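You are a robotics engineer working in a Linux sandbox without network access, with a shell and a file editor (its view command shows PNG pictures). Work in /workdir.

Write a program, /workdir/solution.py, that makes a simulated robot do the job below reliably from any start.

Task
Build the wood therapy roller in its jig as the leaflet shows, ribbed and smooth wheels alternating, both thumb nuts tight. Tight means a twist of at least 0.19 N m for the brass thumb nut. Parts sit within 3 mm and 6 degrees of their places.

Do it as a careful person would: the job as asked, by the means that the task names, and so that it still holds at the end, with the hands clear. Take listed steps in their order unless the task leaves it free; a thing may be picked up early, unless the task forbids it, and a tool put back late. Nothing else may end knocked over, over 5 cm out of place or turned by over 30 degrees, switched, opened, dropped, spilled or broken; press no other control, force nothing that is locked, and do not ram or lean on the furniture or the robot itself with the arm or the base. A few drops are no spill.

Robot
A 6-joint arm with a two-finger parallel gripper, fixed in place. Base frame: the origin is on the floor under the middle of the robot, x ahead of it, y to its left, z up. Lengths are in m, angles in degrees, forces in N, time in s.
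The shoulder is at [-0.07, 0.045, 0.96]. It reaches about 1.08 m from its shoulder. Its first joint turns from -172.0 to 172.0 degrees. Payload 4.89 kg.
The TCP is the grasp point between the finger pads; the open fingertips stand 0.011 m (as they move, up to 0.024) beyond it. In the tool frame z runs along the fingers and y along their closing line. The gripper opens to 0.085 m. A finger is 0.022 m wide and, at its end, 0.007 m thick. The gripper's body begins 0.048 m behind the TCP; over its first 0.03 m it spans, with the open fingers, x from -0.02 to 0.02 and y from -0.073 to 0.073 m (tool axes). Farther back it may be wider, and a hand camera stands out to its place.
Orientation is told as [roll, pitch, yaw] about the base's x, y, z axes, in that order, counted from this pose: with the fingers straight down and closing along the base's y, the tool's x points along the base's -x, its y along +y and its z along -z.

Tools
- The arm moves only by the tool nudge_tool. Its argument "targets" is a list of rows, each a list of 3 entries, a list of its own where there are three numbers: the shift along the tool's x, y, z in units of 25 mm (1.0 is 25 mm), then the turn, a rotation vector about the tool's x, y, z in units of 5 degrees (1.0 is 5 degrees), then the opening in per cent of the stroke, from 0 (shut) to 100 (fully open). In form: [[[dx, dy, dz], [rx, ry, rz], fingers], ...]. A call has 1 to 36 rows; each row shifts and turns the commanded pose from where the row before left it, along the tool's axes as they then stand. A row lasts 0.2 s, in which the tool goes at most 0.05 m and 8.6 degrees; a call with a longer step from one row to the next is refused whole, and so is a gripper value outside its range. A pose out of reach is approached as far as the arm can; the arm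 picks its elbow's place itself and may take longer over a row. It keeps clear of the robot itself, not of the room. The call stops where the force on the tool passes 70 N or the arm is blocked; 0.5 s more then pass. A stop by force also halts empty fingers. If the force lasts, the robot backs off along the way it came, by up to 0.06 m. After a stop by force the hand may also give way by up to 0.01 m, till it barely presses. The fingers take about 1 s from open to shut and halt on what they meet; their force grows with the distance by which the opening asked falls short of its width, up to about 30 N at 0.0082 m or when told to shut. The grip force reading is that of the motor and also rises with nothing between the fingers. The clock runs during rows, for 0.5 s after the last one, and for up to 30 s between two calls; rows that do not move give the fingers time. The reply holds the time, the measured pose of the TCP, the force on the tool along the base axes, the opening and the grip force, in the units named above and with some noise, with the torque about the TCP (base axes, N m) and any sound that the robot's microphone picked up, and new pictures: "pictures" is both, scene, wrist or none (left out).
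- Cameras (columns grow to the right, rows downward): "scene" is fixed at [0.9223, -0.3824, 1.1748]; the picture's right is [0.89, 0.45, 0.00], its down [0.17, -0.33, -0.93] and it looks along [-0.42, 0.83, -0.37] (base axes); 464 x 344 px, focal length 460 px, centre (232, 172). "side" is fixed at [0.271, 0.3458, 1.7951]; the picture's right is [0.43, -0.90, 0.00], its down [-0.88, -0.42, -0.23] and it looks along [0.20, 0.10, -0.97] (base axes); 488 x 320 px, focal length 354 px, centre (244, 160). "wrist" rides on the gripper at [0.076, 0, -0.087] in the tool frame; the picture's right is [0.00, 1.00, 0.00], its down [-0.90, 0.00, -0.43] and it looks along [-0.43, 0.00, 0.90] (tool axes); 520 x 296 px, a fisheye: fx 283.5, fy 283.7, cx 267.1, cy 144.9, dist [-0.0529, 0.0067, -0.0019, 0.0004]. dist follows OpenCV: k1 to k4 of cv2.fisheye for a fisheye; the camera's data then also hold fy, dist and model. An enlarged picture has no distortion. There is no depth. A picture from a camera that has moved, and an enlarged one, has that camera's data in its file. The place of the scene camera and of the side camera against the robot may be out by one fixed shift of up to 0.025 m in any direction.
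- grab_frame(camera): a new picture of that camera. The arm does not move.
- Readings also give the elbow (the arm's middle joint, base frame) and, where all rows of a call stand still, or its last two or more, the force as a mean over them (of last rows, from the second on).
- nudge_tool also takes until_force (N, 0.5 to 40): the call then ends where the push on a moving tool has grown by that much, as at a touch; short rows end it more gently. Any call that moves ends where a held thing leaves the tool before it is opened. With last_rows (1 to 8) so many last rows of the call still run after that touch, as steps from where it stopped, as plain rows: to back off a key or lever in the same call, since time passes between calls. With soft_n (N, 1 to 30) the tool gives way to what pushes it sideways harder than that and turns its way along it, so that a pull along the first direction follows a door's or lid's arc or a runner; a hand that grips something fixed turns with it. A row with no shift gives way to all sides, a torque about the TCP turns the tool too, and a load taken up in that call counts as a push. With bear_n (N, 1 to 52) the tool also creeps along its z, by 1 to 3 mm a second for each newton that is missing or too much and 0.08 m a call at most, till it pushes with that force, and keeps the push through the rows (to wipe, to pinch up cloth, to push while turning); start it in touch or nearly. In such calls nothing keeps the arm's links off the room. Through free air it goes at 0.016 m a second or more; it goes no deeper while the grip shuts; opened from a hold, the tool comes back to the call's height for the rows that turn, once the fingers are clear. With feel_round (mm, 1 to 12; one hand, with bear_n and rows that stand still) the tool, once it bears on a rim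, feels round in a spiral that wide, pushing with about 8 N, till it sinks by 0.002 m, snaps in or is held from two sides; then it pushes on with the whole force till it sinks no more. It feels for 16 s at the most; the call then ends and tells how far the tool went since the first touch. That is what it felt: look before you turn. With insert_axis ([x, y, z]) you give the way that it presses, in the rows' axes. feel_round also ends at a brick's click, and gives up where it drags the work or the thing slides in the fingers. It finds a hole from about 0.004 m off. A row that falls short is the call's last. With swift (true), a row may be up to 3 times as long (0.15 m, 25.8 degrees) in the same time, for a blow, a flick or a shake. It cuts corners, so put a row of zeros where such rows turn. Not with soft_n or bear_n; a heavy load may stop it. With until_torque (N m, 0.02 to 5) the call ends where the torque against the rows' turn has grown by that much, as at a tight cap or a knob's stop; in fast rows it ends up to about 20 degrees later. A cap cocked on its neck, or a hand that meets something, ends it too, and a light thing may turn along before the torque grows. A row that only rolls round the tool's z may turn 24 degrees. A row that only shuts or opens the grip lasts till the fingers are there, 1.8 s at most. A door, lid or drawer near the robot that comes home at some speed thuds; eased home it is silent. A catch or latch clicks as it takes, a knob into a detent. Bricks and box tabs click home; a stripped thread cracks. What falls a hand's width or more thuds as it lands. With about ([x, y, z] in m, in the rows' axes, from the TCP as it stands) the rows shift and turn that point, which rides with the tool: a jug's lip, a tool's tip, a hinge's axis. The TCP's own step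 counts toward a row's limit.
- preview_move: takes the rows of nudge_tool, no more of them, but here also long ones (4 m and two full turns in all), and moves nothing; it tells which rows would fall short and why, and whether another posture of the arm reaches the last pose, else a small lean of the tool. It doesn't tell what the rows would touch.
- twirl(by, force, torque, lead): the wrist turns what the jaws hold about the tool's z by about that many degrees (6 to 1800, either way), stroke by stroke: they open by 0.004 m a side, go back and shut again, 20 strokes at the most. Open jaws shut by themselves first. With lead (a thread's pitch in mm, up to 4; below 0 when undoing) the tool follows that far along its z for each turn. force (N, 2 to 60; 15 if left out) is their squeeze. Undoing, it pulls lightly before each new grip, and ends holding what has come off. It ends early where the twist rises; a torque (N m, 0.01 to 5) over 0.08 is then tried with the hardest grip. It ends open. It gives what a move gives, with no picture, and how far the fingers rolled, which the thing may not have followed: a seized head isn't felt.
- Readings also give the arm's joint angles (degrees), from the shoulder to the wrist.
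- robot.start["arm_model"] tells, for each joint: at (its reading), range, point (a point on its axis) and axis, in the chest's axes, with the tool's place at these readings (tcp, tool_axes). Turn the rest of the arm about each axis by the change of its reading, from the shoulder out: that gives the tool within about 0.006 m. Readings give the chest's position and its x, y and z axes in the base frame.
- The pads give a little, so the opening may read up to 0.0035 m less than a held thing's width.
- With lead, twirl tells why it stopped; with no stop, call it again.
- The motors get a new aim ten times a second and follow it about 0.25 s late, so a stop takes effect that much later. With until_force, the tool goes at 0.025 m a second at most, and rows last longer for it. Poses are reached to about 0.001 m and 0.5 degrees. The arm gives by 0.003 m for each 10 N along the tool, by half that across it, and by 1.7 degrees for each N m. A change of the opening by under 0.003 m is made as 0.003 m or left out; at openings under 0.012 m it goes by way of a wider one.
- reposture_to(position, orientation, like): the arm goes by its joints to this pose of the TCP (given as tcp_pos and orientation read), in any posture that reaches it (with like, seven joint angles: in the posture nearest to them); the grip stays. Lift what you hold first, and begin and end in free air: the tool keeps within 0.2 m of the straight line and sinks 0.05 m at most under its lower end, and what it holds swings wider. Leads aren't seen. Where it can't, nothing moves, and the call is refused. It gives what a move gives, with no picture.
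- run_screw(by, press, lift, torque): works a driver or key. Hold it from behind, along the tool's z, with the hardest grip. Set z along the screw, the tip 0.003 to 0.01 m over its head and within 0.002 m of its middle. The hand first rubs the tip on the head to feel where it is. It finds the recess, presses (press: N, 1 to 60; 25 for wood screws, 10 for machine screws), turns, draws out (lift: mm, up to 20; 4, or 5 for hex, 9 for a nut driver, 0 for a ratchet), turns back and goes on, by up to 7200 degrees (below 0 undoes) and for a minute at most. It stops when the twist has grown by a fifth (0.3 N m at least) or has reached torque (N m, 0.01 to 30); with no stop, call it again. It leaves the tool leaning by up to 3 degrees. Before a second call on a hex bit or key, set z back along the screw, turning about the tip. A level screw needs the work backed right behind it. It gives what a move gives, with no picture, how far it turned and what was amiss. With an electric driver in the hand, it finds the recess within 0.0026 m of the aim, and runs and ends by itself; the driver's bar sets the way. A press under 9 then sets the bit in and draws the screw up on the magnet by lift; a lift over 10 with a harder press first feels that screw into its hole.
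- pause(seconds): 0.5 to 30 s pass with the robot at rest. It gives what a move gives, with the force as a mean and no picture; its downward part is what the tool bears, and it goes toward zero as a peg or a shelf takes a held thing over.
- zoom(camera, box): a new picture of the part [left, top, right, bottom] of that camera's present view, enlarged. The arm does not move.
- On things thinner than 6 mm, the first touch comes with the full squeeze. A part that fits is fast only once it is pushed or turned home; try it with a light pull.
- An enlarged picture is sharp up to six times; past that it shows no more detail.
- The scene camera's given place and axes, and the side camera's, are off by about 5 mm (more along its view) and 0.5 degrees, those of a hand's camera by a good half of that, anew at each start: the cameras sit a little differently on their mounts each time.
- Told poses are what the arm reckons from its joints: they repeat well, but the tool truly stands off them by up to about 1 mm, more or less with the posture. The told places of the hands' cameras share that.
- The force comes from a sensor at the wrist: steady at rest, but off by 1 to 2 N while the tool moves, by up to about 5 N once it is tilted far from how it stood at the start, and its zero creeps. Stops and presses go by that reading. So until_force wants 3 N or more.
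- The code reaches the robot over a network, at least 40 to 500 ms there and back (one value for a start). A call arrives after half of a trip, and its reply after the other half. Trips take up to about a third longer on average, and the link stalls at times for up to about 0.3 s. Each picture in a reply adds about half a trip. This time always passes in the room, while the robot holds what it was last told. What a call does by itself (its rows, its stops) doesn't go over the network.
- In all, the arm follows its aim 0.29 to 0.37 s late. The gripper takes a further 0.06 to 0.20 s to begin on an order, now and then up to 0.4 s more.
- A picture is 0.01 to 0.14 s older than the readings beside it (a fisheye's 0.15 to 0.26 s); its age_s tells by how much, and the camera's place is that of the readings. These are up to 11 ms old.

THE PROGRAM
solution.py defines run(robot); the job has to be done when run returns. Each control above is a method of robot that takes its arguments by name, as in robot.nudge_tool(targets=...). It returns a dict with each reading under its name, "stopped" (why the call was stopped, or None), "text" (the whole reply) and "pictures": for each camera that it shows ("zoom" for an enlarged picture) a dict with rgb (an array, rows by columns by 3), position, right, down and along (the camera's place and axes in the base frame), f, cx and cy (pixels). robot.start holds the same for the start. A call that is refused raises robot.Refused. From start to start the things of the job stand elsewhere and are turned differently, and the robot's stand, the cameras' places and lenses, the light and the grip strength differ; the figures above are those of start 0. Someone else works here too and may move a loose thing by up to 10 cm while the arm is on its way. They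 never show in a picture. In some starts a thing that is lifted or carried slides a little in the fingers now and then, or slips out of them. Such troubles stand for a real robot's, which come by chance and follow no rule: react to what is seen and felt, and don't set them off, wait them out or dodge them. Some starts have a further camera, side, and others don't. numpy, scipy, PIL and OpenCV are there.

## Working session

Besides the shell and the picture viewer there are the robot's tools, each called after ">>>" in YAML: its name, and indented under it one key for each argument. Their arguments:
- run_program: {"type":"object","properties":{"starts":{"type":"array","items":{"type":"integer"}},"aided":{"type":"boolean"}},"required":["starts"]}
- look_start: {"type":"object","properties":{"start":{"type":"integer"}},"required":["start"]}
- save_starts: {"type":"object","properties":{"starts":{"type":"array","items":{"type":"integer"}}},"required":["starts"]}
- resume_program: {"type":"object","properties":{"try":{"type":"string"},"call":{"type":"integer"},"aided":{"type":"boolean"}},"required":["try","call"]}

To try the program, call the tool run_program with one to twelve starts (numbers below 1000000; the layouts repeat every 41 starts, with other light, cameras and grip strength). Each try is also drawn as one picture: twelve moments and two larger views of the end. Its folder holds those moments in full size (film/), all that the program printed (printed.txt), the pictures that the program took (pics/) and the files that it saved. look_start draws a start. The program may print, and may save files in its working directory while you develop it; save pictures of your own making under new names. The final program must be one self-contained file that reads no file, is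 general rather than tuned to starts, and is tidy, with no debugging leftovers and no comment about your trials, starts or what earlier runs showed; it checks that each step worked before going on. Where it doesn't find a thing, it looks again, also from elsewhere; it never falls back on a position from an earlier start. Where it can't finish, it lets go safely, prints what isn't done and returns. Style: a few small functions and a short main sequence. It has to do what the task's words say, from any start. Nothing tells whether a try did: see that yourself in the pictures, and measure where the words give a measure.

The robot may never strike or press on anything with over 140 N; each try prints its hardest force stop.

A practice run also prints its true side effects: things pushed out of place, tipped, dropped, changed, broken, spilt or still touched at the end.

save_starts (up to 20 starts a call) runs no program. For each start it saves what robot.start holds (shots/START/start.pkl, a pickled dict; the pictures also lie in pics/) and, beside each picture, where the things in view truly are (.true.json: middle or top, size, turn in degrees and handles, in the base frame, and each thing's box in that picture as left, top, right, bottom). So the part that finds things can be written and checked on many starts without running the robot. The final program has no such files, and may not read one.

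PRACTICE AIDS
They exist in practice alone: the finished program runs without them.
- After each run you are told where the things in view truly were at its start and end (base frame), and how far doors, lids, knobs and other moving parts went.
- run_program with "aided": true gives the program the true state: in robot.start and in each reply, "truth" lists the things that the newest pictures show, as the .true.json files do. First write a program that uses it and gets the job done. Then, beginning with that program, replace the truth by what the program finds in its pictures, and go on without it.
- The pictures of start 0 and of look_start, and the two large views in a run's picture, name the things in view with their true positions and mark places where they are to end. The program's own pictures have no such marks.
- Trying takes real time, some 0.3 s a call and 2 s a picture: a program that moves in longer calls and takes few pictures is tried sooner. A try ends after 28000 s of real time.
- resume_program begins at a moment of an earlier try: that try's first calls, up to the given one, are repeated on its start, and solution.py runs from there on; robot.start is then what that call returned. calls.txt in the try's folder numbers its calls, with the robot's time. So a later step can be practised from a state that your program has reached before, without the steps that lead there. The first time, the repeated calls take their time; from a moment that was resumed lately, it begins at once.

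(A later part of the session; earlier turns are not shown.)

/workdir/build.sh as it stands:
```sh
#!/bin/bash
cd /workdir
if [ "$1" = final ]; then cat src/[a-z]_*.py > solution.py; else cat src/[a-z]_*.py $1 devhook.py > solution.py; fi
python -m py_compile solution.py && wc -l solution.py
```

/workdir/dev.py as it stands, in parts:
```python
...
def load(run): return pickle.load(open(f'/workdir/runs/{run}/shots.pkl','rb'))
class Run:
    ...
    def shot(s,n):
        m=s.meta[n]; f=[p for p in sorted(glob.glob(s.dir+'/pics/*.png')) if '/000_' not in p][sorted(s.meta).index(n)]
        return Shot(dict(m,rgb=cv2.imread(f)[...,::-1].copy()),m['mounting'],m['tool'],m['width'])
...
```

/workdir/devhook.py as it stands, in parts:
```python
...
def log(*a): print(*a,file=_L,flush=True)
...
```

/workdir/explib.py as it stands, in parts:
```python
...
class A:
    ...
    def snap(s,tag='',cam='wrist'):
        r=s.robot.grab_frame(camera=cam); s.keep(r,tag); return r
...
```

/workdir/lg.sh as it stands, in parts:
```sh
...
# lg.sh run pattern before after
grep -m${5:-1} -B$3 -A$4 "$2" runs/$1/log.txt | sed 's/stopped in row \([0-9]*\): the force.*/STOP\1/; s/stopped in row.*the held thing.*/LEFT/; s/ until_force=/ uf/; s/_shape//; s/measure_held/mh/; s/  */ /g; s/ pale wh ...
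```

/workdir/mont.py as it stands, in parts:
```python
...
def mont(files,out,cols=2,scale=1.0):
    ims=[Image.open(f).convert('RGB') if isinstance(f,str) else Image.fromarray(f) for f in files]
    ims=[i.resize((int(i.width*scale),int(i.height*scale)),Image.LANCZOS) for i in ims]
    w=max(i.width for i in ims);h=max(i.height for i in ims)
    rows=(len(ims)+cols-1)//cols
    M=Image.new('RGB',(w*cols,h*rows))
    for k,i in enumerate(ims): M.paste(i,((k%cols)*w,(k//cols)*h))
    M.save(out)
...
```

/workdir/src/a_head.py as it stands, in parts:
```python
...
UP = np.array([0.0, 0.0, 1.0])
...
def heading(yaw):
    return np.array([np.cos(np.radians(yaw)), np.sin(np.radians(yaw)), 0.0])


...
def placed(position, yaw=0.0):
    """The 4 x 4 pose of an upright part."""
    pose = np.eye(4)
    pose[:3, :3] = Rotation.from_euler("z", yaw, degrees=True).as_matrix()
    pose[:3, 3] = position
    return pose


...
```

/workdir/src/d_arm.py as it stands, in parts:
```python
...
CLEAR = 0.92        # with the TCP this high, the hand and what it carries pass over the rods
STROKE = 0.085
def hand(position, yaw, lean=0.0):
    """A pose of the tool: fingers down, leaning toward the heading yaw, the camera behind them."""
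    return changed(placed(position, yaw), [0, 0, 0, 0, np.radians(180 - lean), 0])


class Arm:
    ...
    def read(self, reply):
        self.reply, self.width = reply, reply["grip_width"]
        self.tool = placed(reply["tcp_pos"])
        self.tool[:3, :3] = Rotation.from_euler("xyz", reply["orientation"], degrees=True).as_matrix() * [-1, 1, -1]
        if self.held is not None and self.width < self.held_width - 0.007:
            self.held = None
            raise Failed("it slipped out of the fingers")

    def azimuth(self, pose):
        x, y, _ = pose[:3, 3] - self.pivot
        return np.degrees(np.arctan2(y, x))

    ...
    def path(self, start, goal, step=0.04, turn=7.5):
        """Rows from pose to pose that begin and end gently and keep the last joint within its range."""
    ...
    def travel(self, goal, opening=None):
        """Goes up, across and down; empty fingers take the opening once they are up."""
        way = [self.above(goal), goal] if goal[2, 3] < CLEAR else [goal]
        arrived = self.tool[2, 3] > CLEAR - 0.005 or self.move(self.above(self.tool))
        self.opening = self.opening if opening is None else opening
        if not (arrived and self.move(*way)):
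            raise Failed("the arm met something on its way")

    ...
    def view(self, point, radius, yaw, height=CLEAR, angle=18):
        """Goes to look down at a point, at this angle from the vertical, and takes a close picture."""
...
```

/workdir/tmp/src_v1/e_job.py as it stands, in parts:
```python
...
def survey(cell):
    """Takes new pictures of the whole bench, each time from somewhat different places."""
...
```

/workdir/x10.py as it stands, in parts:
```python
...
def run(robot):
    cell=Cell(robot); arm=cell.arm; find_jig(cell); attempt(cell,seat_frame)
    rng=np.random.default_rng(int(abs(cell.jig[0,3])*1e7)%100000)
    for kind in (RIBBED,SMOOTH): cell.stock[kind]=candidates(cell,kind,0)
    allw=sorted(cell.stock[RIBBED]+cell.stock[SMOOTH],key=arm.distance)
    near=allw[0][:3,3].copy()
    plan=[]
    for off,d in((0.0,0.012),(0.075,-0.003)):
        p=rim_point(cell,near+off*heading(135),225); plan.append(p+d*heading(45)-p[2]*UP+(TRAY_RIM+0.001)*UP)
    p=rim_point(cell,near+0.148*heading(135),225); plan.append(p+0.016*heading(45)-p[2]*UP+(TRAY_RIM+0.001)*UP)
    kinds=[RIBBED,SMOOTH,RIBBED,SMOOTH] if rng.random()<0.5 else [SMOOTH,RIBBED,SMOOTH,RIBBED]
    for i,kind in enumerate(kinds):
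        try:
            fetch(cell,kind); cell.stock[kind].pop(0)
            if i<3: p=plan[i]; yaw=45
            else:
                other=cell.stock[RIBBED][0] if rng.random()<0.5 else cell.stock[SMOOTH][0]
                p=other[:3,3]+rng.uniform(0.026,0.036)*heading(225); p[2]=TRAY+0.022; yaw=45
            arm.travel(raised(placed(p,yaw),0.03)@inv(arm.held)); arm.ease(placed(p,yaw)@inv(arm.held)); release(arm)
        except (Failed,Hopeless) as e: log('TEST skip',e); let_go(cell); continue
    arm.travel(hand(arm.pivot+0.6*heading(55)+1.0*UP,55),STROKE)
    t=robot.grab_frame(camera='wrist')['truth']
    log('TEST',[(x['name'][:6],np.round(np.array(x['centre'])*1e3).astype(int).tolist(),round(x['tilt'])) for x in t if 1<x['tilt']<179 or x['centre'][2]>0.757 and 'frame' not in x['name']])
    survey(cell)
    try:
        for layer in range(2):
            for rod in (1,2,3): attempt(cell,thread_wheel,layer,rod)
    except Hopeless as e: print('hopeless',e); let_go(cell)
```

```bash
cd /workdir && for s in 4 5 7 12; do echo == $s; grep "^TEST" runs/025_start$s/log.txt; awk '/^TEST \[/,0' runs/025_start$s/log.txt | grep -E "FAILED|fit (match|inspect|grasp)|ribbing|candidates| g0 .*rows1|rows1 g0" | sed 's/_shape//; s/ pale wheel//; s/ dark wheel//; s/  */ /g' | cut -c1-150 | head -24; done; grep -n "TEST" -B1 runs/025_start4/log.txt | cut -c1-60
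```

```text
== 4
TEST [('smooth', [280, 467, 757], 35), ('ribbed', [351, 429, 759], 18), ('ribbed', [249, 537, 758], 16), ('smooth', [299, 570, 760], 29)]
 candidates [(353, 434), (250, 542), (370, 554), (475, 555), (422, 712), (550, 722)]
 fit match bore [109] [353.6 433.3 740.6 y-0.0 t0.0] q0.85 step [ 0.6 -0.2 -2.4] true ribbed d=[2.6 4.3] dz=0.6 yaw-74 tilt18
 fit match bore [109] [353.6 433.3 740.7 y-0.0 t0.0] q0.85 step [ 0.6 0.6 -2.3] true ribbed d=[2.6 4.3] dz=0.7 yaw-74 tilt18
 ribbing 0.171
 fit inspect bore [109] [353.3 432.7 744.0 y-0.0 t0.0] q0.77 step [-0.3 -0.6 -0. ] true ribbed d=[2.3 3.7] dz=4.0 yaw-74 tilt18
 fit match bore [112] [353.8 432.9 743.4 y-0.0 t0.0] q0.62 step [ 0.5 0.1 -0.6] true ribbed d=[2.8 3.9] dz=3.4 yaw-74 tilt18
 fit match bore [112] [353.9 433.0 743.1 y-0.0 t0.0] q0.65 step [-0.1 -0.6 -0.9] true ribbed d=[2.9 4. ] dz=3.1 yaw-74 tilt18
 fit grasp bore [109, 112] [353.3 432.7 744.0 y0.0 t0.0] q0.68 step [ 0.1 -0. 0. ] true ribbed d=[2.3 3.7] dz=4.0 yaw-74 tilt18
 #115 t260 rows1 g0 -> [353.5 433.2 772.7] [-0.2, 0.1, 35.8] w42.1 F[-0.5, -0.9, 5.2] 
!! FAILED in thread_wheel : the ribbed wheel does not go into its place
 candidates [(350, 435), (248, 542), (370, 554), (475, 554), (422, 712), (550, 722)]
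 fit match bore [187] [349.2 433.6 742.5 y-0.0 t0.0] q0.27 step [-0.8 -1.4 -0.5] true ribbed d=[-0.8 4.6] dz=2.5 yaw-71 tilt19
 fit match bore [187] [352.9 433.1 740.5 y0.0 t0.0] q0.90 step [ 0.5 0.5 -2.5] true ribbed d=[2.9 4.1] dz=0.5 yaw-71 tilt19
 ribbing 0.160
 fit inspect bore [187] [352.6 432.5 744.0 y-0.0 t0.0] q0.77 step [-0.4 -0.5 -0. ] true ribbed d=[2.6 3.5] dz=4.0 yaw-71 tilt19
 fit match bore [190] [353.0 432.8 744.1 y-0.0 t0.0] q0.62 step [0.4 0.3 0.1] true ribbed d=[3. 3.8] dz=4.1 yaw-71 tilt19
 fit match bore [190] [353.6 433.2 743.0 y0.0 t0.0] q0.65 step [ 0.2 -0.1 -1. ] true ribbed d=[3.6 4.2] dz=3.0 yaw-71 tilt19
 fit grasp bore [187, 190] [352.8 432.7 744.1 y-0.0 t0.0] q0.59 step [0.2 0.1 0.2] true ribbed d=[2.8 3.7] dz=4.1 yaw-71 tilt19
 #193 t392 rows1 g0 -> [353.5 432.3 773.5] [0.1, 0.1, 36.3] w42.1 F[-0.3, -0.7, 4.8] 
!! FAILED in thread_wheel : the ribbed wheel does not go into its place
!! FAILED in set_down : it slipped out of the fingers
!! FAILED in recover : it slipped out of the fingers
 candidates [(250, 542), (505, 452), (370, 554), (475, 554), (422, 712), (548, 722)]
 fit match bore [260] [250.6 540.4 740.5 y0.0 t0.0] q1.00 step [ 1.1 -1.1 -2.5] true ribbed d=[1.6 3.4] dz=-0.5 yaw-63 tilt16
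== 5
TEST [('ribbed', [328, 687, 763], 33), ('smooth', [373, 540, 774], 13), ('ribbed', [309, 582, 759], 34), ('smooth', [275, 651, 758], 17)]
 candidates [(509, 660), (509, 765), (456, 818)]
 fit match bore [132] [509.0 659.0 744.3 y-0.0 t0.0] q1.00 step [ 0. -1. 1.3] true ribbed d=[-1. -1.] dz=0.3 yaw-45 tilt0
 fit match bore [132] [509.0 658.9 744.4 y0.0 t0.0] q1.00 step [ 0. -0.3 1.4] true ribbed d=[-1. -1.1] dz=0.4 yaw-45 tilt0
 ribbing 0.209
 fit inspect bore [132] [509.1 659.0 744.0 y-0.0 t0.0] q1.00 step [0. 0. 0.] true ribbed d=[-0.9 -1. ] dz=0.0 yaw-45 tilt0
 fit match bore [135] [508.2 659.6 743.9 y-0.0 t0.0] q1.00 step [-0.8 0.6 -0.1] true ribbed d=[-1.8 -0.4] dz=-0.1 yaw-45 tilt0
 fit match bore [135] [508.2 659.7 744.0 y0.0 t0.0] q1.00 step [-0. -0.2 0. ] true ribbed d=[-1.8 -0.3] dz=0.0 yaw-45 tilt0
 fit grasp bore [132, 135] [509.0 659.1 743.8 y0.0 t0.0] q0.65 step [-0. 0.1 -0.2] true ribbed d=[-1. -0.9] dz=-0.2 yaw-45 tilt0
 #138 t303 rows1 g0 -> [509.2 659.2 769.1] [-0.3, -0.3, -13.9] w42.8 F[-0.2, -0.7, 1.1] 
!! FAILED in thread_wheel : it slipped out of the fingers
 candidates [(304, 580), (509, 660), (509, 765), (456, 818)]
 fit match bore [159] [305.2 578.9 741.7 y-0.0 t0.0] q1.00 step [ 1.7 -1.6 -1.3] true ribbed d=[-3.8 -3.1] dz=5.7 yaw-60 tilt34
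 fit match bore [159] [305.2 578.8 741.8 y-0.0 t0.0] q1.00 step [ 0.1 -0.1 -1.2] true ribbed d=[-3.8 -3.2] dz=5.8 yaw-60 tilt34
 ribbing 0.104
 fit inspect bore [159] [305.4 579.2 740.0 y0.0 t0.0] q1.00 step [0.2 0.4 0. ] true ribbed d=[-3.6 -2.8] dz=4.0 yaw-60 tilt34
 fit match bore [162] [304.2 577.8 747.4 y0.0 t0.0] q0.77 step [-1.1 -1.4 7.4] true ribbed d=[-4.8 -4.2] dz=11.4 yaw-60 tilt34
 fit match bore [162] [306.8 579.1 743.0 y0.0 t0.0] q0.77 step [-1. -1.7 3. ] true ribbed d=[-2.2 -2.9] dz=7.0 yaw-60 tilt34
!! FAILED in thread_wheel : the ribbed wheel has been moved
 candidates [(305, 580), (509, 660), (509, 765), (456, 818)]
 fit match bore [180] [305.4 578.8 741.5 y-0.0 t0.0] q1.00 step [ 0.4 -1.7 -1.5] true ribbed d=[-3.6 -3.2] dz=5.5 yaw-60 tilt34
 fit match bore [180] [305.4 578.8 741.6 y-0.0 t0.0] q1.00 step [ 0. -0.1 -1.4] true ribbed d=[-3.6 -3.2] dz=5.6 yaw-60 tilt34
 ribbing 0.108
 fit inspect bore [180] [305.6 579.1 740.0 y0.0 t0.0] q1.00 step [ 0.1 0.3 -0. ] true ribbed d=[-3.4 -2.9] dz=4.0 yaw-60 tilt34
 fit match bore [183] [304.3 577.9 746.7 y0.0 t0.0] q0.79 step [-1.3 -1.2 6.7] true ribbed d=[-4.7 -4.1] dz=10.7 yaw-60 tilt34
== 7
TEST [('smooth', [354, 462, 757], 34), ('ribbed', [421, 428, 759], 19), ('ribbed', [319, 534, 759], 17), ('smooth', [361, 577, 759], 24)]
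 candidates [(425, 430), (322, 538), (454, 561), (569, 582), (493, 711), (594, 711)]
 fit match bore [108] [425.0 432.2 740.3 y-0.0 t0.0] q0.85 step [-0. 1.7 -2.7] true ribbed d=[4. 4.2] dz=0.3 yaw-78 tilt19
 fit match bore [108] [425.0 432.2 740.3 y0.0 t0.0] q0.85 step [ 0.4 0.5 -2.7] true ribbed d=[4. 4.2] dz=0.3 yaw-78 tilt19
 ribbing 0.161
 fit inspect bore [108] [424.6 431.7 744.0 y-0.0 t0.0] q0.77 step [-0.4 -0.5 -0. ] true ribbed d=[3.6 3.7] dz=4.0 yaw-78 tilt19
 fit match bore [111] [424.7 432.4 744.0 y-0.0 t0.0] q0.62 step [ 0.1 0.7 -0. ] true ribbed d=[3.7 4.4] dz=4.0 yaw-78 tilt19
 fit match bore [111] [424.9 432.7 743.4 y-0.0 t0.0] q0.62 step [-0. -1. -0.6] true ribbed d=[3.9 4.7] dz=3.4 yaw-78 tilt19
 fit grasp bore [108, 111] [424.7 431.9 744.1 y-0.0 t0.0] q0.55 step [0.1 0.2 0.1] true ribbed d=[3.7 3.9] dz=4.1 yaw-78 tilt19
 #114 t222 rows1 g0 -> [424.2 432.6 774.9] [0.3, -0.3, 59.8] w42.2 F[-1.7, 0.5, 7.2] 
!! FAILED in thread_wheel : the ribbed wheel does not go into its place
 candidates [(424, 430), (320, 538), (455, 561), (569, 582), (493, 711), (594, 711)]
 fit match bore [182] [425.6 430.2 741.1 y0.0 t0.0] q0.77 step [ 2.1 -0.3 -1.9] true ribbed d=[4.6 4.2] dz=2.1 yaw-83 tilt21
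 fit match bore [182] [425.6 430.2 741.0 y-0.0 t0.0] q0.77 step [ 0.5 0.5 -2. ] true ribbed d=[4.6 4.2] dz=2.0 yaw-83 tilt21
 ribbing 0.155
 fit inspect bore [182] [425.3 429.8 744.0 y0.0 t0.0] q0.71 step [-0.4 -0.4 -0. ] true ribbed d=[4.3 3.8] dz=5.0 yaw-83 tilt21
 fit match bore [185] [425.4 429.3 744.8 y0.0 t0.0] q0.58 step [ 0.1 -0.4 0.8] true ribbed d=[4.4 3.3] dz=5.8 yaw-83 tilt21
 fit match bore [185] [425.8 429.6 744.0 y-0.0 t0.0] q0.56 step [-0.7 -1.4 0. ] true ribbed d=[4.8 3.6] dz=5.0 yaw-83 tilt21
 fit grasp bore [182, 185] [425.4 429.7 744.0 y0.0 t0.0] q0.55 step [ 0.1 -0. 0.1] true ribbed d=[4.4 3.7] dz=5.0 yaw-83 tilt21
 #188 t327 rows1 g0 -> [426. 429.9 774.5] [-0.3, 0.3, 29.5] w42.2 F[2.6, -1.8, 7.1] 
!! FAILED in thread_wheel : the ribbed wheel does not go into its place
 candidates [(422, 430), (320, 538), (454, 561), (569, 582), (493, 711), (594, 711)]
 fit match bore [258] [422.2 430.7 740.8 y-0.0 t0.0] q0.67 step [ 0.2 0.2 -2.2] true ribbed d=[4.2 3.7] dz=1.8 yaw-76 tilt23
 fit match bore [258] [422.2 430.7 740.9 y-0.0 t0.0] q0.67 step [ 0.6 0.6 -2.1] true ribbed d=[4.2 3.7] dz=1.9 yaw-76 tilt23
 ribbing 0.154
== 12
TEST [('smooth', [478, 423, 757], 32), ('ribbed', [430, 474, 758], 32), ('ribbed', [440, 596, 763], 40), ('smooth', [393, 547, 758], 19)]
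 candidates [(428, 473), (516, 564), (620, 564), (569, 722), (702, 711)]
 fit match bore [113] [427.6 472.0 738.6 y-0.0 t0.0] q1.00 step [-0.4 -0.5 -4.4] true ribbed d=[-2.4 -2. ] dz=4.6 yaw-76 tilt32
 fit match bore [113] [427.6 471.9 738.8 y-0.0 t0.0] q1.00 step [ 0.4 0.6 -4.2] true ribbed d=[-2.4 -2.1] dz=4.8 yaw-76 tilt32
 ribbing 0.135
 fit inspect bore [113] [427.5 471.8 740.0 y-0.0 t0.0] q1.00 step [-0.2 -0.2 -0. ] true ribbed d=[-2.5 -2.2] dz=6.0 yaw-76 tilt32
 fit match bore [116] [427.4 471.4 744.6 y0.0 t0.0] q0.81 step [-0. -0.4 4.6] true ribbed d=[-2.6 -2.6] dz=10.6 yaw-76 tilt32
 fit match bore [116] [427.9 471.7 743.8 y0.0 t0.0] q0.77 step [-1.6 -1.3 3.8] true ribbed d=[-2.1 -2.3] dz=9.8 yaw-76 tilt32
 fit grasp bore [113, 116] [427.5 471.8 740.0 y-0.0 t0.0] q0.79 step [0. 0. 0.] true ribbed d=[-2.5 -2.2] dz=6.0 yaw-76 tilt32
 #119 t246 rows1 g0 -> [426.6 471.6 775.2] [0.3, 0.0, 32.1] w42.5 F[-0.1, -0.4, 2.7] 
!! FAILED in thread_wheel : the ribbed wheel has slid in the fingers
 candidates [(425, 471), (516, 564), (620, 564), (569, 722), (702, 711)]
 fit match bore [152] [425.7 471.6 739.8 y-0.0 t0.0] q1.00 step [ 0.7 0.6 -3.2] true ribbed d=[-2.3 -2.4] dz=4.8 yaw-73 tilt28
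 fit match bore [152] [425.7 471.5 739.9 y-0.0 t0.0] q1.00 step [ 0.3 0.1 -3.1] true ribbed d=[-2.3 -2.5] dz=4.9 yaw-73 tilt28
 ribbing 0.146
 fit inspect bore [152] [425.6 471.5 740.0 y-0.0 t0.0] q1.00 step [-0. -0. -0.] true ribbed d=[-2.4 -2.5] dz=5.0 yaw-73 tilt28
 fit match bore [155] [426.2 471.3 742.5 y0.0 t0.0] q0.79 step [ 0.5 -0.2 2.5] true ribbed d=[-1.8 -2.7] dz=7.5 yaw-73 tilt28
 fit match bore [155] [426.3 471.4 742.3 y0.0 t0.0] q0.77 step [-1. -1. 2.3] true ribbed d=[-1.7 -2.6] dz=7.3 yaw-73 tilt28
 fit grasp bore [152, 155] [425.7 471.5 740.1 y-0.0 t0.0] q0.73 step [ 0. -0. 0.1] true ribbed d=[-2.3 -2.5] dz=5.1 yaw-73 tilt28
!! FAILED in thread_wheel : the hand met something beside a part
 candidates [(425, 471), (516, 564), (620, 562), (569, 720), (702, 711)]
 fit match bore [175] [425.3 472.0 739.3 y0.0 t0.0] q1.00 step [ 0.3 1. -3.7] true ribbed d=[-2.7 -2. ] dz=4.3 yaw-74 tilt28
 fit match bore [175] [425.3 472.0 739.2 y-0.0 t0.0] q1.00 step [-0.1 0.6 -3.8] true ribbed d=[-2.7 -2. ] dz=4.2 yaw-74 tilt28
 ribbing 0.160
 fit inspect bore [175] [425.3 471.9 740.0 y0.0 t0.0] q1.00 step [-0. -0.1 -0. ] true ribbed d=[-2.7 -2.1] dz=5.0 yaw-74 tilt28
147-    #98 t226 rows6 g100  -> [ 404.2  491.4 1000.6] [0.2,
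148:TEST [('smooth', [280, 467, 757], 35), ('ribbed', [351, 
```

```bash
cd /workdir && cat mont.py; python - <<'E'
from dev import *
ims=[]
for r,ns in (('025_start4',[109,112,260]),('025_start5',[159,162,132]),('025_start12',[113,116,175])):
    R=Run(r)
    for n in ns: ims.append(cv2.resize(R.shot(n).lens['rgb'],(400,400)))
mont(ims,'tmp/a.png',3,1.0)
R=Run('025_start5'); print(sorted(R.meta)[:60], R.shot(159).lens['rgb'].shape)
E
```

```text
import sys
from PIL import Image
def mont(files,out,cols=2,scale=1.0):
    ims=[Image.open(f).convert('RGB') if isinstance(f,str) else Image.fromarray(f) for f in files]
    ims=[i.resize((int(i.width*scale),int(i.height*scale)),Image.LANCZOS) for i in ims]
    w=max(i.width for i in ims);h=max(i.height for i in ims)
    rows=(len(ims)+cols-1)//cols
    M=Image.new('RGB',(w*cols,h*rows))
    for k,i in enumerate(ims): M.paste(i,((k%cols)*w,(k//cols)*h))
    M.save(out)
if __name__=='__main__':
    mont(sys.argv[4:],sys.argv[1],int(sys.argv[2]),float(sys.argv[3]))
[2, 4, 6, 8, 10, 12, 14, 16, 19, 23, 28, 30, 32, 34, 36, 38, 41, 45, 49, 50, 56, 58, 60, 63, 67, 75, 77, 80, 84, 92, 95, 99, 107, 110, 114, 124, 126, 128, 130, 132, 135, 139, 145, 147, 149, 151, 153, 155, 157, 159, 162, 166, 168, 170, 172, 174, 176, 178, 180, 183] (520, 520, 3)
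```

View /workdir/tmp/a.png

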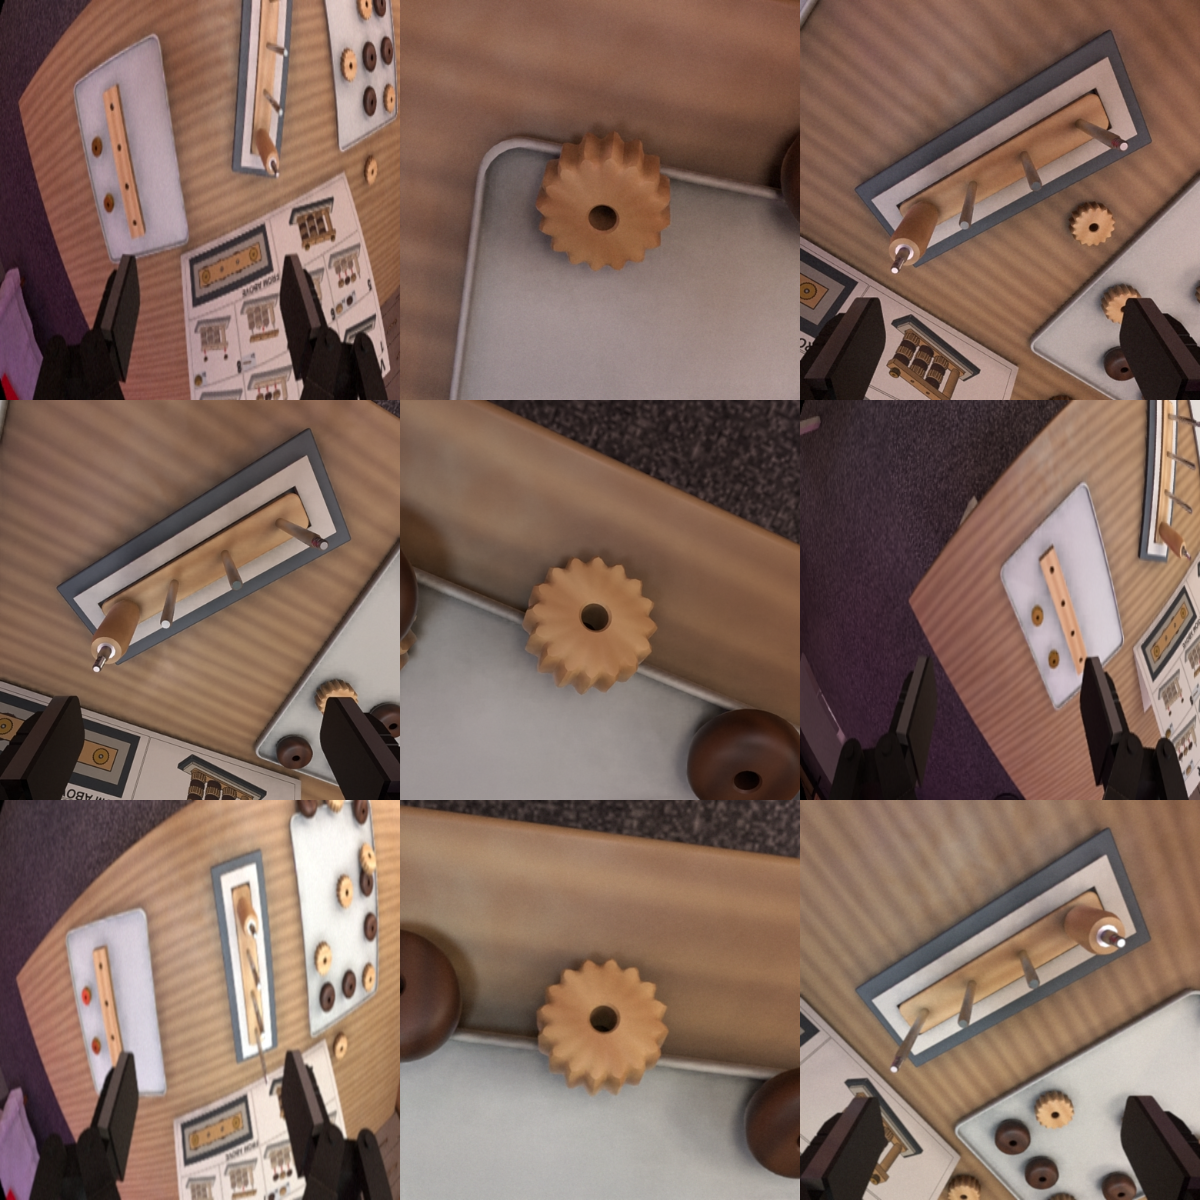

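```bash
cd /workdir && python - <<'E'
s=open('x10.py').read()
i=s.index("    arm.travel(hand(arm.pivot+0.6")
setup=s[:i]
setup=setup.replace("""    for off,d in((0.0,0.012),(0.075,-0.003)):""","""    for off,d in((0.0,rng.uniform(0.006,0.02)),(0.075,rng.uniform(-0.012,0.0))):""")
setup=setup.replace("p+0.016*heading(45)","p+rng.uniform(0.004,0.022)*heading(45)").replace("rng.uniform(0.026,0.036)*heading(225)","rng.uniform(0.024,0.038)*heading(rng.uniform(190,260))")
open('x11.py','w').write(setup+'''    survey(cell)
    arm.travel(hand(arm.pivot+0.6*heading(55)+1.05*UP,55),STROKE); arm.snap()
    T=[x for x in _T['truth'] if 'wheel' in x['name']]
    log('TEST',_T['n'],[(x['name'][:6],np.round(np.array(x['centre'])*1e3).astype(int).tolist(),round(x['tilt'])) for x in T if 1<x['tilt']<179 or x['centre'][2]>0.757])
    D=[]
    for x in T:
        leaning=1<x['tilt']<179; c=np.array(x['centre'])
        for turn in ((0,rng.uniform(50,130),-rng.uniform(50,130)) if leaning else (rng.choice([0,0,50,-50]),)):
            s=arm.view(c+0.01*UP+[*rng.normal(0,0.002,2),0],0.06,arm.azimuth(placed(c))+turn,CLEAR,12)
            D.append((s.lens['n'],x))
    pickle.dump((D,[v.lens['n'] for v in cell.views],cell.wooden,cell.jig,cell.frame,cell.spots),open('data.pkl','wb'))
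''')
E
./build.sh x11.py
```

```text
1127 solution.py
```

>>> run_program:
  starts: [1,3,6,9,11,14,17,19]
  aided: true

```text
start 1: the program ran to its end; ended at 258 s after 143 calls; force stops 0; side effects: none; picture: runs/026_start1/film.png
truly, at the start (base frame, m): roller jig middle [0.709, 0.357, 0.751], turned -48.0 degrees; roller frame middle [0.885, 0.199, 0.805], turned 37.0 degrees; side bar middle [0.924, 0.147, 0.751], turned 37.0 degrees; ribbed pale wheel middle [0.511, 0.554, 0.754], turned -45.0 degrees; smooth dark wheel middle [0.407, 0.554, 0.754], turned -45.0 degrees; ribbed pale wheel middle [0.564, 0.711, 0.754], turned -45.0 degrees; smooth dark wheel middle [0.658, 0.607, 0.754], turned 149.0 degrees; ribbed pale wheel middle [0.511, 0.449, 0.754], turned -45.0 degrees; smooth dark wheel middle [0.687, 0.726, 0.75], turned 102.0 degrees; ribbed pale wheel middle [0.459, 0.501, 0.754], turned -45.0 degrees; smooth dark wheel middle [0.533, 0.625, 0.754], turned 53.0 degrees; ribbed pale wheel middle [0.616, 0.554, 0.754], turned -45.0 degrees; smooth dark wheel middle [0.448, 0.605, 0.754], turned -157.0 degrees; ribbed pale wheel middle [0.616, 0.658, 0.754], turned -45.0 degrees; smooth dark wheel middle [0.575, 0.496, 0.754], turned 93.0 degrees; brass thumb nut middle [0.926, 0.079, 0.751], turned -53.0 degrees
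truly, at the end (base frame, m): roller jig middle [0.709, 0.357, 0.751], turned -48.0 degrees; roller frame middle [0.71, 0.357, 0.816], turned 132.0 degrees; side bar middle [0.924, 0.147, 0.751], turned 37.0 degrees; ribbed pale wheel middle [0.511, 0.554, 0.754], turned -45.0 degrees; smooth dark wheel middle [0.422, 0.464, 0.757], turned -13.0 degrees; ribbed pale wheel middle [0.564, 0.711, 0.754], turned -45.0 degrees; smooth dark wheel middle [0.658, 0.607, 0.754], turned 149.0 degrees; ribbed pale wheel middle [0.393, 0.539, 0.757], turned 22.0 degrees; smooth dark wheel middle [0.687, 0.726, 0.75], turned 102.0 degrees; ribbed pale wheel middle [0.459, 0.501, 0.754], turned -45.0 degrees; smooth dark wheel middle [0.533, 0.625, 0.754], turned 53.0 degrees; ribbed pale wheel middle [0.616, 0.554, 0.754], turned -45.0 degrees; smooth dark wheel middle [0.448, 0.605, 0.754], turned -157.0 degrees; ribbed pale wheel middle [0.616, 0.658, 0.754], turned -45.0 degrees; smooth dark wheel middle [0.431, 0.578, 0.763], turned 174.0 degrees; brass thumb nut middle [0.926, 0.079, 0.751], turned -53.0 degrees

start 3: the program ran to its end; ended at 253 s after 167 calls; force stops 0; side effects: none; picture: runs/026_start3/film.png
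truly, at the start (base frame, m): roller jig middle [0.685, 0.466, 0.751], turned 70.0 degrees; roller frame middle [0.878, 0.279, 0.805], turned 53.0 degrees; side bar middle [0.929, 0.24, 0.751], turned 53.0 degrees; ribbed pale wheel middle [0.543, 0.662, 0.754], turned -9.0 degrees; smooth dark wheel middle [0.407, 0.624, 0.754], turned -45.0 degrees; ribbed pale wheel middle [0.57, 0.767, 0.754], turned -51.0 degrees; smooth dark wheel middle [0.7, 0.779, 0.75], turned -112.0 degrees; ribbed pale wheel middle [0.511, 0.52, 0.754], turned -45.0 degrees; smooth dark wheel middle [0.668, 0.677, 0.754], turned -45.0 degrees; ribbed pale wheel middle [0.459, 0.572, 0.754], turned -45.0 degrees; smooth dark wheel middle [0.511, 0.729, 0.754], turned -45.0 degrees; ribbed pale wheel middle [0.616, 0.624, 0.754], turned -45.0 degrees; smooth dark wheel middle [0.459, 0.677, 0.754], turned -45.0 degrees; ribbed pale wheel middle [0.616, 0.729, 0.754], turned -45.0 degrees; smooth dark wheel middle [0.564, 0.572, 0.754], turned -45.0 degrees; brass thumb nut middle [0.949, 0.174, 0.751], turned -37.0 degrees
truly, at the end (base frame, m): roller jig middle [0.685, 0.466, 0.751], turned 70.0 degrees; roller frame middle [0.685, 0.466, 0.816], turned 70.0 degrees; side bar middle [0.929, 0.24, 0.751], turned 53.0 degrees; ribbed pale wheel middle [0.543, 0.662, 0.754], turned -9.0 degrees; smooth dark wheel middle [0.426, 0.534, 0.758], turned -15.0 degrees; ribbed pale wheel middle [0.57, 0.767, 0.754], turned -51.0 degrees; smooth dark wheel middle [0.7, 0.779, 0.75], turned -112.0 degrees; ribbed pale wheel middle [0.492, 0.5, 0.759], turned -78.0 degrees; smooth dark wheel middle [0.668, 0.677, 0.754], turned -45.0 degrees; ribbed pale wheel middle [0.459, 0.571, 0.754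], turned -57.0 degrees; smooth dark wheel middle [0.511, 0.729, 0.754], turned -45.0 degrees; ribbed pale wheel middle [0.616, 0.624, 0.754], turned -45.0 degrees; smooth dark wheel middle [0.459, 0.677, 0.754], turned -45.0 degrees; ribbed pale wheel middle [0.616, 0.729, 0.754], turned -45.0 degrees; smooth dark wheel middle [0.512, 0.641, 0.762], turned 16.0 degrees; brass thumb nut middle [0.949, 0.174, 0.751], turned -37.0 degrees

start 6: the program ran to its end; ended at 290 s after 153 calls; force stops 0; side effects: none; picture: runs/026_start6/film.png
truly, at the start (base frame, m): roller jig middle [0.552, 0.489, 0.751], turned -43.0 degrees; roller frame middle [0.741, 0.316, 0.805], turned 30.0 degrees; side bar middle [0.774, 0.26, 0.751], turned 30.0 degrees; ribbed pale wheel middle [0.344, 0.649, 0.754], turned 86.0 degrees; smooth dark wheel middle [0.233, 0.651, 0.754], turned -43.0 degrees; ribbed pale wheel middle [0.385, 0.812, 0.754], turned -43.0 degrees; smooth dark wheel middle [0.416, 0.729, 0.754], turned 136.0 degrees; ribbed pale wheel middle [0.349, 0.538, 0.754], turned 36.0 degrees; smooth dark wheel middle [0.493, 0.711, 0.754], turned -43.0 degrees; ribbed pale wheel middle [0.287, 0.6, 0.754], turned -43.0 degrees; smooth dark wheel middle [0.33, 0.782, 0.754], turned -24.0 degrees; ribbed pale wheel middle [0.442, 0.657, 0.754], turned -43.0 degrees; smooth dark wheel middle [0.283, 0.705, 0.754], turned -43.0 degrees; ribbed pale wheel middle [0.519, 0.81, 0.75], turned -54.0 degrees; smooth dark wheel middle [0.391, 0.603, 0.754], turned -43.0 degrees; brass thumb nut middle [0.767, 0.191, 0.751], turned -60.0 degrees
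truly, at the end (base frame, m): roller jig middle [0.552, 0.489, 0.751], turned -43.0 degrees; roller frame middle [0.552, 0.49, 0.816], turned 137.0 degrees; side bar middle [0.774, 0.26, 0.751], turned 30.0 degrees; ribbed pale wheel middle [0.344, 0.65, 0.754], turned 86.0 degrees; smooth dark wheel middle [0.261, 0.553, 0.757], turned -13.0 degrees; ribbed pale wheel middle [0.385, 0.813, 0.754], turned -43.0 degrees; smooth dark wheel middle [0.416, 0.73, 0.754], turned 136.0 degrees; ribbed pale wheel middle [0.334, 0.524, 0.758], turned 82.0 degrees; smooth dark wheel middle [0.493, 0.711, 0.754], turned -43.0 degrees; ribbed pale wheel middle [0.229, 0.627, 0.758], turned -59.0 degrees; smooth dark wheel middle [0.33, 0.782, 0.754], turned -24.0 degrees; ribbed pale wheel middle [0.442, 0.658, 0.754], turned -43.0 degrees; smooth dark wheel middle [0.284, 0.705, 0.754], turned -43.0 degrees; ribbed pale wheel middle [0.519, 0.81, 0.75], turned -54.0 degrees; smooth dark wheel middle [0.26, 0.683, 0.763], turned 19.0 degrees; brass thumb nut middle [0.767, 0.191, 0.751], turned -60.0 degrees

start 9: the program ran to its end; ended at 261 s after 156 calls; force stops 0; side effects: none; picture: runs/026_start9/film.png
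truly, at the start (base frame, m): roller jig middle [0.61, 0.506, 0.751], turned 14.0 degrees; roller frame middle [0.747, 0.307, 0.805], turned 44.0 degrees; side bar middle [0.792, 0.26, 0.751], turned 44.0 degrees; ribbed pale wheel middle [0.405, 0.66, 0.754], turned -45.0 degrees; smooth dark wheel middle [0.301, 0.66, 0.754], turned -45.0 degrees; ribbed pale wheel middle [0.457, 0.817, 0.754], turned -45.0 degrees; smooth dark wheel middle [0.457, 0.712, 0.754], turned -45.0 degrees; ribbed pale wheel middle [0.405, 0.555, 0.754], turned -45.0 degrees; smooth dark wheel middle [0.562, 0.712, 0.754], turned -45.0 degrees; ribbed pale wheel middle [0.353, 0.607, 0.754], turned -45.0 degrees; smooth dark wheel middle [0.405, 0.764, 0.754], turned -45.0 degrees; ribbed pale wheel middle [0.51, 0.66, 0.754], turned -45.0 degrees; smooth dark wheel middle [0.353, 0.712, 0.754], turned -45.0 degrees; ribbed pale wheel middle [0.51, 0.764, 0.754], turned -45.0 degrees; smooth dark wheel middle [0.457, 0.607, 0.754], turned -45.0 degrees; brass thumb nut middle [0.802, 0.192, 0.751], turned -46.0 degrees
truly, at the end (base frame, m): roller jig middle [0.61, 0.506, 0.751], turned 14.0 degrees; roller frame middle [0.609, 0.507, 0.816], turned -166.0 degrees; side bar middle [0.792, 0.26, 0.751], turned 44.0 degrees; ribbed pale wheel middle [0.405, 0.66, 0.754], turned -45.0 degrees; smooth dark wheel middle [0.314, 0.575, 0.758], turned -9.0 degrees; ribbed pale wheel middle [0.458, 0.817, 0.754], turned -45.0 degrees; smooth dark wheel middle [0.458, 0.712, 0.754], turned -45.0 degrees; ribbed pale wheel middle [0.384, 0.533, 0.76], turned -69.0 degrees; smooth dark wheel middle [0.562, 0.712, 0.754], turned -45.0 degrees; ribbed pale wheel middle [0.279, 0.638,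 0.76], turned -61.0 degrees; smooth dark wheel middle [0.405, 0.764, 0.754], turned -45.0 degrees; ribbed pale wheel middle [0.51, 0.66, 0.754], turned -45.0 degrees; smooth dark wheel middle [0.353, 0.712, 0.754], turned -45.0 degrees; ribbed pale wheel middle [0.51, 0.764, 0.754], turned -45.0 degrees; smooth dark wheel middle [0.371, 0.649, 0.762], turned -134.0 degrees; brass thumb nut middle [0.802, 0.192, 0.751], turned -46.0 degrees

start 11: the program ran to its end; ended at 212 s after 134 calls; force stops 0; side effects: none; picture: runs/026_start11/film.png
truly, at the start (base frame, m): roller jig middle [0.616, 0.469, 0.751], turned -132.0 degrees; roller frame middle [0.745, 0.315, 0.805], turned 51.0 degrees; side bar middle [0.796, 0.274, 0.751], turned 51.0 degrees; ribbed pale wheel middle [0.417, 0.673, 0.754], turned -152.0 degrees; smooth dark wheel middle [0.304, 0.663, 0.754], turned -45.0 degrees; ribbed pale wheel middle [0.461, 0.82, 0.754], turned -45.0 degrees; smooth dark wheel middle [0.479, 0.718, 0.754], turned -139.0 degrees; ribbed pale wheel middle [0.409, 0.559, 0.754], turned -45.0 degrees; smooth dark wheel middle [0.566, 0.716, 0.754], turned -45.0 degrees; ribbed pale wheel middle [0.345, 0.598, 0.754], turned 137.0 degrees; smooth dark wheel middle [0.409, 0.768, 0.754], turned -45.0 degrees; ribbed pale wheel middle [0.513, 0.663, 0.754], turned -45.0 degrees; smooth dark wheel middle [0.356, 0.715, 0.754], turned -45.0 degrees; ribbed pale wheel middle [0.513, 0.768, 0.754], turned -45.0 degrees; smooth dark wheel middle [0.461, 0.611, 0.754], turned -45.0 degrees; brass thumb nut middle [0.814, 0.208, 0.751], turned -39.0 degrees
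truly, at the end (base frame, m): roller jig middle [0.616, 0.469, 0.751], turned -132.0 degrees; roller frame middle [0.616, 0.47, 0.816], turned 48.0 degrees; side bar middle [0.796, 0.274, 0.751], turned 51.0 degrees; ribbed pale wheel middle [0.417, 0.673, 0.754], turned -152.0 degrees; smooth dark wheel middle [0.289, 0.648, 0.758], turned -63.0 degrees; ribbed pale wheel middle [0.461, 0.82, 0.754], turned -45.0 degrees; smooth dark wheel middle [0.479, 0.718, 0.754], turned -139.0 degrees; ribbed pale wheel middle [0.352, 0.608, 0.774], turned -77.0 degrees; smooth dark wheel middle [0.566, 0.716, 0.754], turned -45.0 degrees; ribbed pale wheel middle [0.345, 0.598, 0.754], turned 137.0 degrees; smooth dark wheel middle [0.409, 0.768, 0.754], turned -45.0 degrees; ribbed pale wheel middle [0.513, 0.663, 0.754], turned -45.0 degrees; smooth dark wheel middle [0.356, 0.715, 0.754], turned -45.0 degrees; ribbed pale wheel middle [0.513, 0.768, 0.754], turned -45.0 degrees; smooth dark wheel middle [0.461, 0.611, 0.754], turned -45.0 degrees; brass thumb nut middle [0.814, 0.208, 0.751], turned -39.0 degrees

start 14: the program ran to its end; ended at 287 s after 157 calls; force stops 0; side effects: none; picture: runs/026_start14/film.png
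truly, at the start (base frame, m): roller jig middle [0.604, 0.45, 0.751], turned 130.0 degrees; roller frame middle [0.751, 0.252, 0.805], turned 48.0 degrees; side bar middle [0.8, 0.208, 0.751], turned 48.0 degrees; ribbed pale wheel middle [0.37, 0.624, 0.754], turned -45.0 degrees; smooth dark wheel middle [0.265, 0.624, 0.754], turned -45.0 degrees; ribbed pale wheel middle [0.438, 0.779, 0.754], turned 35.0 degrees; smooth dark wheel middle [0.422, 0.677, 0.754], turned -45.0 degrees; ribbed pale wheel middle [0.37, 0.52, 0.754], turned -45.0 degrees; smooth dark wheel middle [0.564, 0.774, 0.75], turned 109.0 degrees; ribbed pale wheel middle [0.317, 0.572, 0.754], turned -45.0 degrees; smooth dark wheel middle [0.369, 0.751, 0.754], turned -143.0 degrees; ribbed pale wheel middle [0.521, 0.694, 0.754], turned 38.0 degrees; smooth dark wheel middle [0.33, 0.697, 0.754], turned 127.0 degrees; ribbed pale wheel middle [0.474, 0.729, 0.754], turned -45.0 degrees; smooth dark wheel middle [0.422, 0.572, 0.754], turned -45.0 degrees; brass thumb nut middle [0.815, 0.141, 0.751], turned -42.0 degrees
truly, at the end (base frame, m): roller jig middle [0.604, 0.45, 0.751], turned 130.0 degrees; roller frame middle [0.605, 0.45, 0.816], turned 130.0 degrees; side bar middle [0.8, 0.208, 0.751], turned 48.0 degrees; ribbed pale wheel middle [0.37, 0.624, 0.754], turned -45.0 degrees; smooth dark wheel middle [0.336, 0.48, 0.757], turned 3.0 degrees; ribbed pale wheel middle [0.438, 0.779, 0.754], turned 35.0 degrees; smooth dark wheel middle [0.422, 0.677, 0.754], turned -45.0 degrees; ribbed pale wheel middle [0.28, 0.533, 0.757], turned -78.0 degrees; smooth dark wheel middle [0.564, 0.774, 0.75], turned 109.0 degrees; ribbed pale wheel middle [0.323, 0.659, 0.762],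 turned -56.0 degrees; smooth dark wheel middle [0.369, 0.751, 0.754], turned -143.0 degrees; ribbed pale wheel middle [0.521, 0.694, 0.754], turned 38.0 degrees; smooth dark wheel middle [0.33, 0.697, 0.754], turned 127.0 degrees; ribbed pale wheel middle [0.474, 0.729, 0.754], turned -45.0 degrees; smooth dark wheel middle [0.249, 0.608, 0.758], turned 9.0 degrees; brass thumb nut middle [0.815, 0.141, 0.751], turned -42.0 degrees

start 17: the program ran to its end; ended at 300 s after 155 calls; force stops 0; side effects: none; picture: runs/026_start17/film.png
truly, at the start (base frame, m): roller jig middle [0.683, 0.38, 0.751], turned -135.0 degrees; roller frame middle [0.851, 0.19, 0.805], turned 50.0 degrees; side bar middle [0.9, 0.148, 0.751], turned 50.0 degrees; ribbed pale wheel middle [0.526, 0.554, 0.754], turned -45.0 degrees; smooth dark wheel middle [0.414, 0.561, 0.754], turned -43.0 degrees; ribbed pale wheel middle [0.573, 0.733, 0.754], turned 137.0 degrees; smooth dark wheel middle [0.69, 0.696, 0.75], turned 38.0 degrees; ribbed pale wheel middle [0.523, 0.46, 0.754], turned -43.0 degrees; smooth dark wheel middle [0.674, 0.622, 0.754], turned -43.0 degrees; ribbed pale wheel middle [0.468, 0.51, 0.754], turned -43.0 degrees; smooth dark wheel middle [0.522, 0.691, 0.754], turned 52.0 degrees; ribbed pale wheel middle [0.569, 0.619, 0.754], turned 56.0 degrees; smooth dark wheel middle [0.465, 0.615, 0.754], turned -43.0 degrees; ribbed pale wheel middle [0.62, 0.673, 0.754], turned -43.0 degrees; smooth dark wheel middle [0.574, 0.498, 0.754], turned -123.0 degrees; brass thumb nut middle [0.917, 0.082, 0.751], turned -40.0 degrees
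truly, at the end (base frame, m): roller jig middle [0.683, 0.38, 0.751], turned -135.0 degrees; roller frame middle [0.683, 0.381, 0.816], turned 44.0 degrees; side bar middle [0.9, 0.148, 0.751], turned 50.0 degrees; ribbed pale wheel middle [0.526, 0.554, 0.754], turned -45.0 degrees; smooth dark wheel middle [0.432, 0.475, 0.758], turned -14.0 degrees; ribbed pale wheel middle [0.573, 0.733, 0.754], turned 137.0 degrees; smooth dark wheel middle [0.69, 0.696, 0.75], turned 38.0 degrees; ribbed pale wheel middle [0.504, 0.442, 0.758], turned -81.0 degrees; smooth dark wheel middle [0.674, 0.622, 0.754], turned -43.0 degrees; ribbed pale wheel middle [0.395, 0.542, 0.759], turned -50.0 degrees; smooth dark wheel middle [0.522, 0.691, 0.754], turned 52.0 degrees; ribbed pale wheel middle [0.569, 0.619, 0.754], turned 56.0 degrees; smooth dark wheel middle [0.465, 0.615, 0.754], turned -43.0 degrees; ribbed pale wheel middle [0.62, 0.673, 0.754], turned -43.0 degrees; smooth dark wheel middle [0.511, 0.525, 0.764], turned -33.0 degrees; brass thumb nut middle [0.917, 0.082, 0.751], turned -40.0 degrees

start 19: the program ran to its end; ended at 290 s after 152 calls; force stops 0; side effects: none; picture: runs/026_start19/film.png
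truly, at the start (base frame, m): roller jig middle [0.586, 0.445, 0.751], turned 33.0 degrees; roller frame middle [0.76, 0.27, 0.805], turned 39.0 degrees; side bar middle [0.801, 0.219, 0.751], turned 39.0 degrees; ribbed pale wheel middle [0.405, 0.648, 0.754], turned 15.0 degrees; smooth dark wheel middle [0.265, 0.624, 0.754], turned -45.0 degrees; ribbed pale wheel middle [0.432, 0.781, 0.754], turned -40.0 degrees; smooth dark wheel middle [0.57, 0.623, 0.75], turned 66.0 degrees; ribbed pale wheel middle [0.37, 0.52, 0.754], turned -45.0 degrees; smooth dark wheel middle [0.527, 0.677, 0.754], turned -45.0 degrees; ribbed pale wheel middle [0.317, 0.572, 0.754], turned -45.0 degrees; smooth dark wheel middle [0.37, 0.729, 0.754], turned -45.0 degrees; ribbed pale wheel middle [0.474, 0.624, 0.754], turned -45.0 degrees; smooth dark wheel middle [0.317, 0.677, 0.754], turned -45.0 degrees; ribbed pale wheel middle [0.474, 0.729, 0.754], turned -45.0 degrees; smooth dark wheel middle [0.422, 0.572, 0.754], turned -45.0 degrees; brass thumb nut middle [0.805, 0.151, 0.751], turned -51.0 degrees
truly, at the end (base frame, m): roller jig middle [0.586, 0.445, 0.751], turned 33.0 degrees; roller frame middle [0.586, 0.445, 0.816], turned -147.0 degrees; side bar middle [0.801, 0.219, 0.751], turned 39.0 degrees; ribbed pale wheel middle [0.405, 0.649, 0.754], turned 15.0 degrees; smooth dark wheel middle [0.341, 0.492, 0.762], turned 2.0 degrees; ribbed pale wheel middle [0.432, 0.781, 0.754], turned -40.0 degrees; smooth dark wheel middle [0.57, 0.623, 0.75], turned 66.0 degrees; ribbed pale wheel middle [0.282, 0.538, 0.759], turned -65.0 degrees; smooth dark wheel middle [0.527, 0.677, 0.754], turned -45.0 degrees; ribbed pale wheel middle [0.39, 0.619, 0.764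], turned -52.0 degrees; smooth dark wheel middle [0.37, 0.729, 0.754], turned -45.0 degrees; ribbed pale wheel middle [0.474, 0.624, 0.754], turned -45.0 degrees; smooth dark wheel middle [0.318, 0.677, 0.754], turned -45.0 degrees; ribbed pale wheel middle [0.474, 0.729, 0.754], turned -45.0 degrees; smooth dark wheel middle [0.25, 0.607, 0.758], turned -136.0 degrees; brass thumb nut middle [0.805, 0.151, 0.751], turned -51.0 degrees
```

```bash
cd /workdir && cat > lean.py <<'E'
from dev import *
import os
def data():
    out=[]
    for d in sorted(glob.glob('runs/026_*')):
        R=Run(os.path.basename(d)); D,views,wooden,jig,frame,spots=pickle.load(open(d+'/data.pkl','rb'))
        for n,x in D: out.append((d[9:],R,n,x,wooden))
    return out
if __name__=='__main__':
    D=data(); print(len(D),sum(1<x['tilt']<179 for *_,x,_ in D)); print(D[0][3])
    ims=[];seen=set()
    for d,R,n,x,w in D:
        key=(d,tuple(x['centre']))
        if 1<x['tilt']<179 and key not in seen:
            seen.add(key); im=cv2.resize(R.shot(n).lens['rgb'][80:440,80:440],(200,200),interpolation=cv2.INTER_AREA)
            cv2.putText(im,f"{d[5:]} {x['tilt']:.0f} {x['centre'][2]*1e3:.0f}",(3,14),0,0.45,(0,255,255),1); ims.append(im)
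    mont(ims,'tmp/a.png',6,1.0)
E
python lean.py
```

```text
148 78
{'name': 'ribbed pale wheel', 'centre': [0.511, 0.554, 0.754], 'size': [0.044, 0.042, 0.02], 'yaw': -45.0, 'tilt': 0, 'foot_top_z': [0.744, 0.764]}
```

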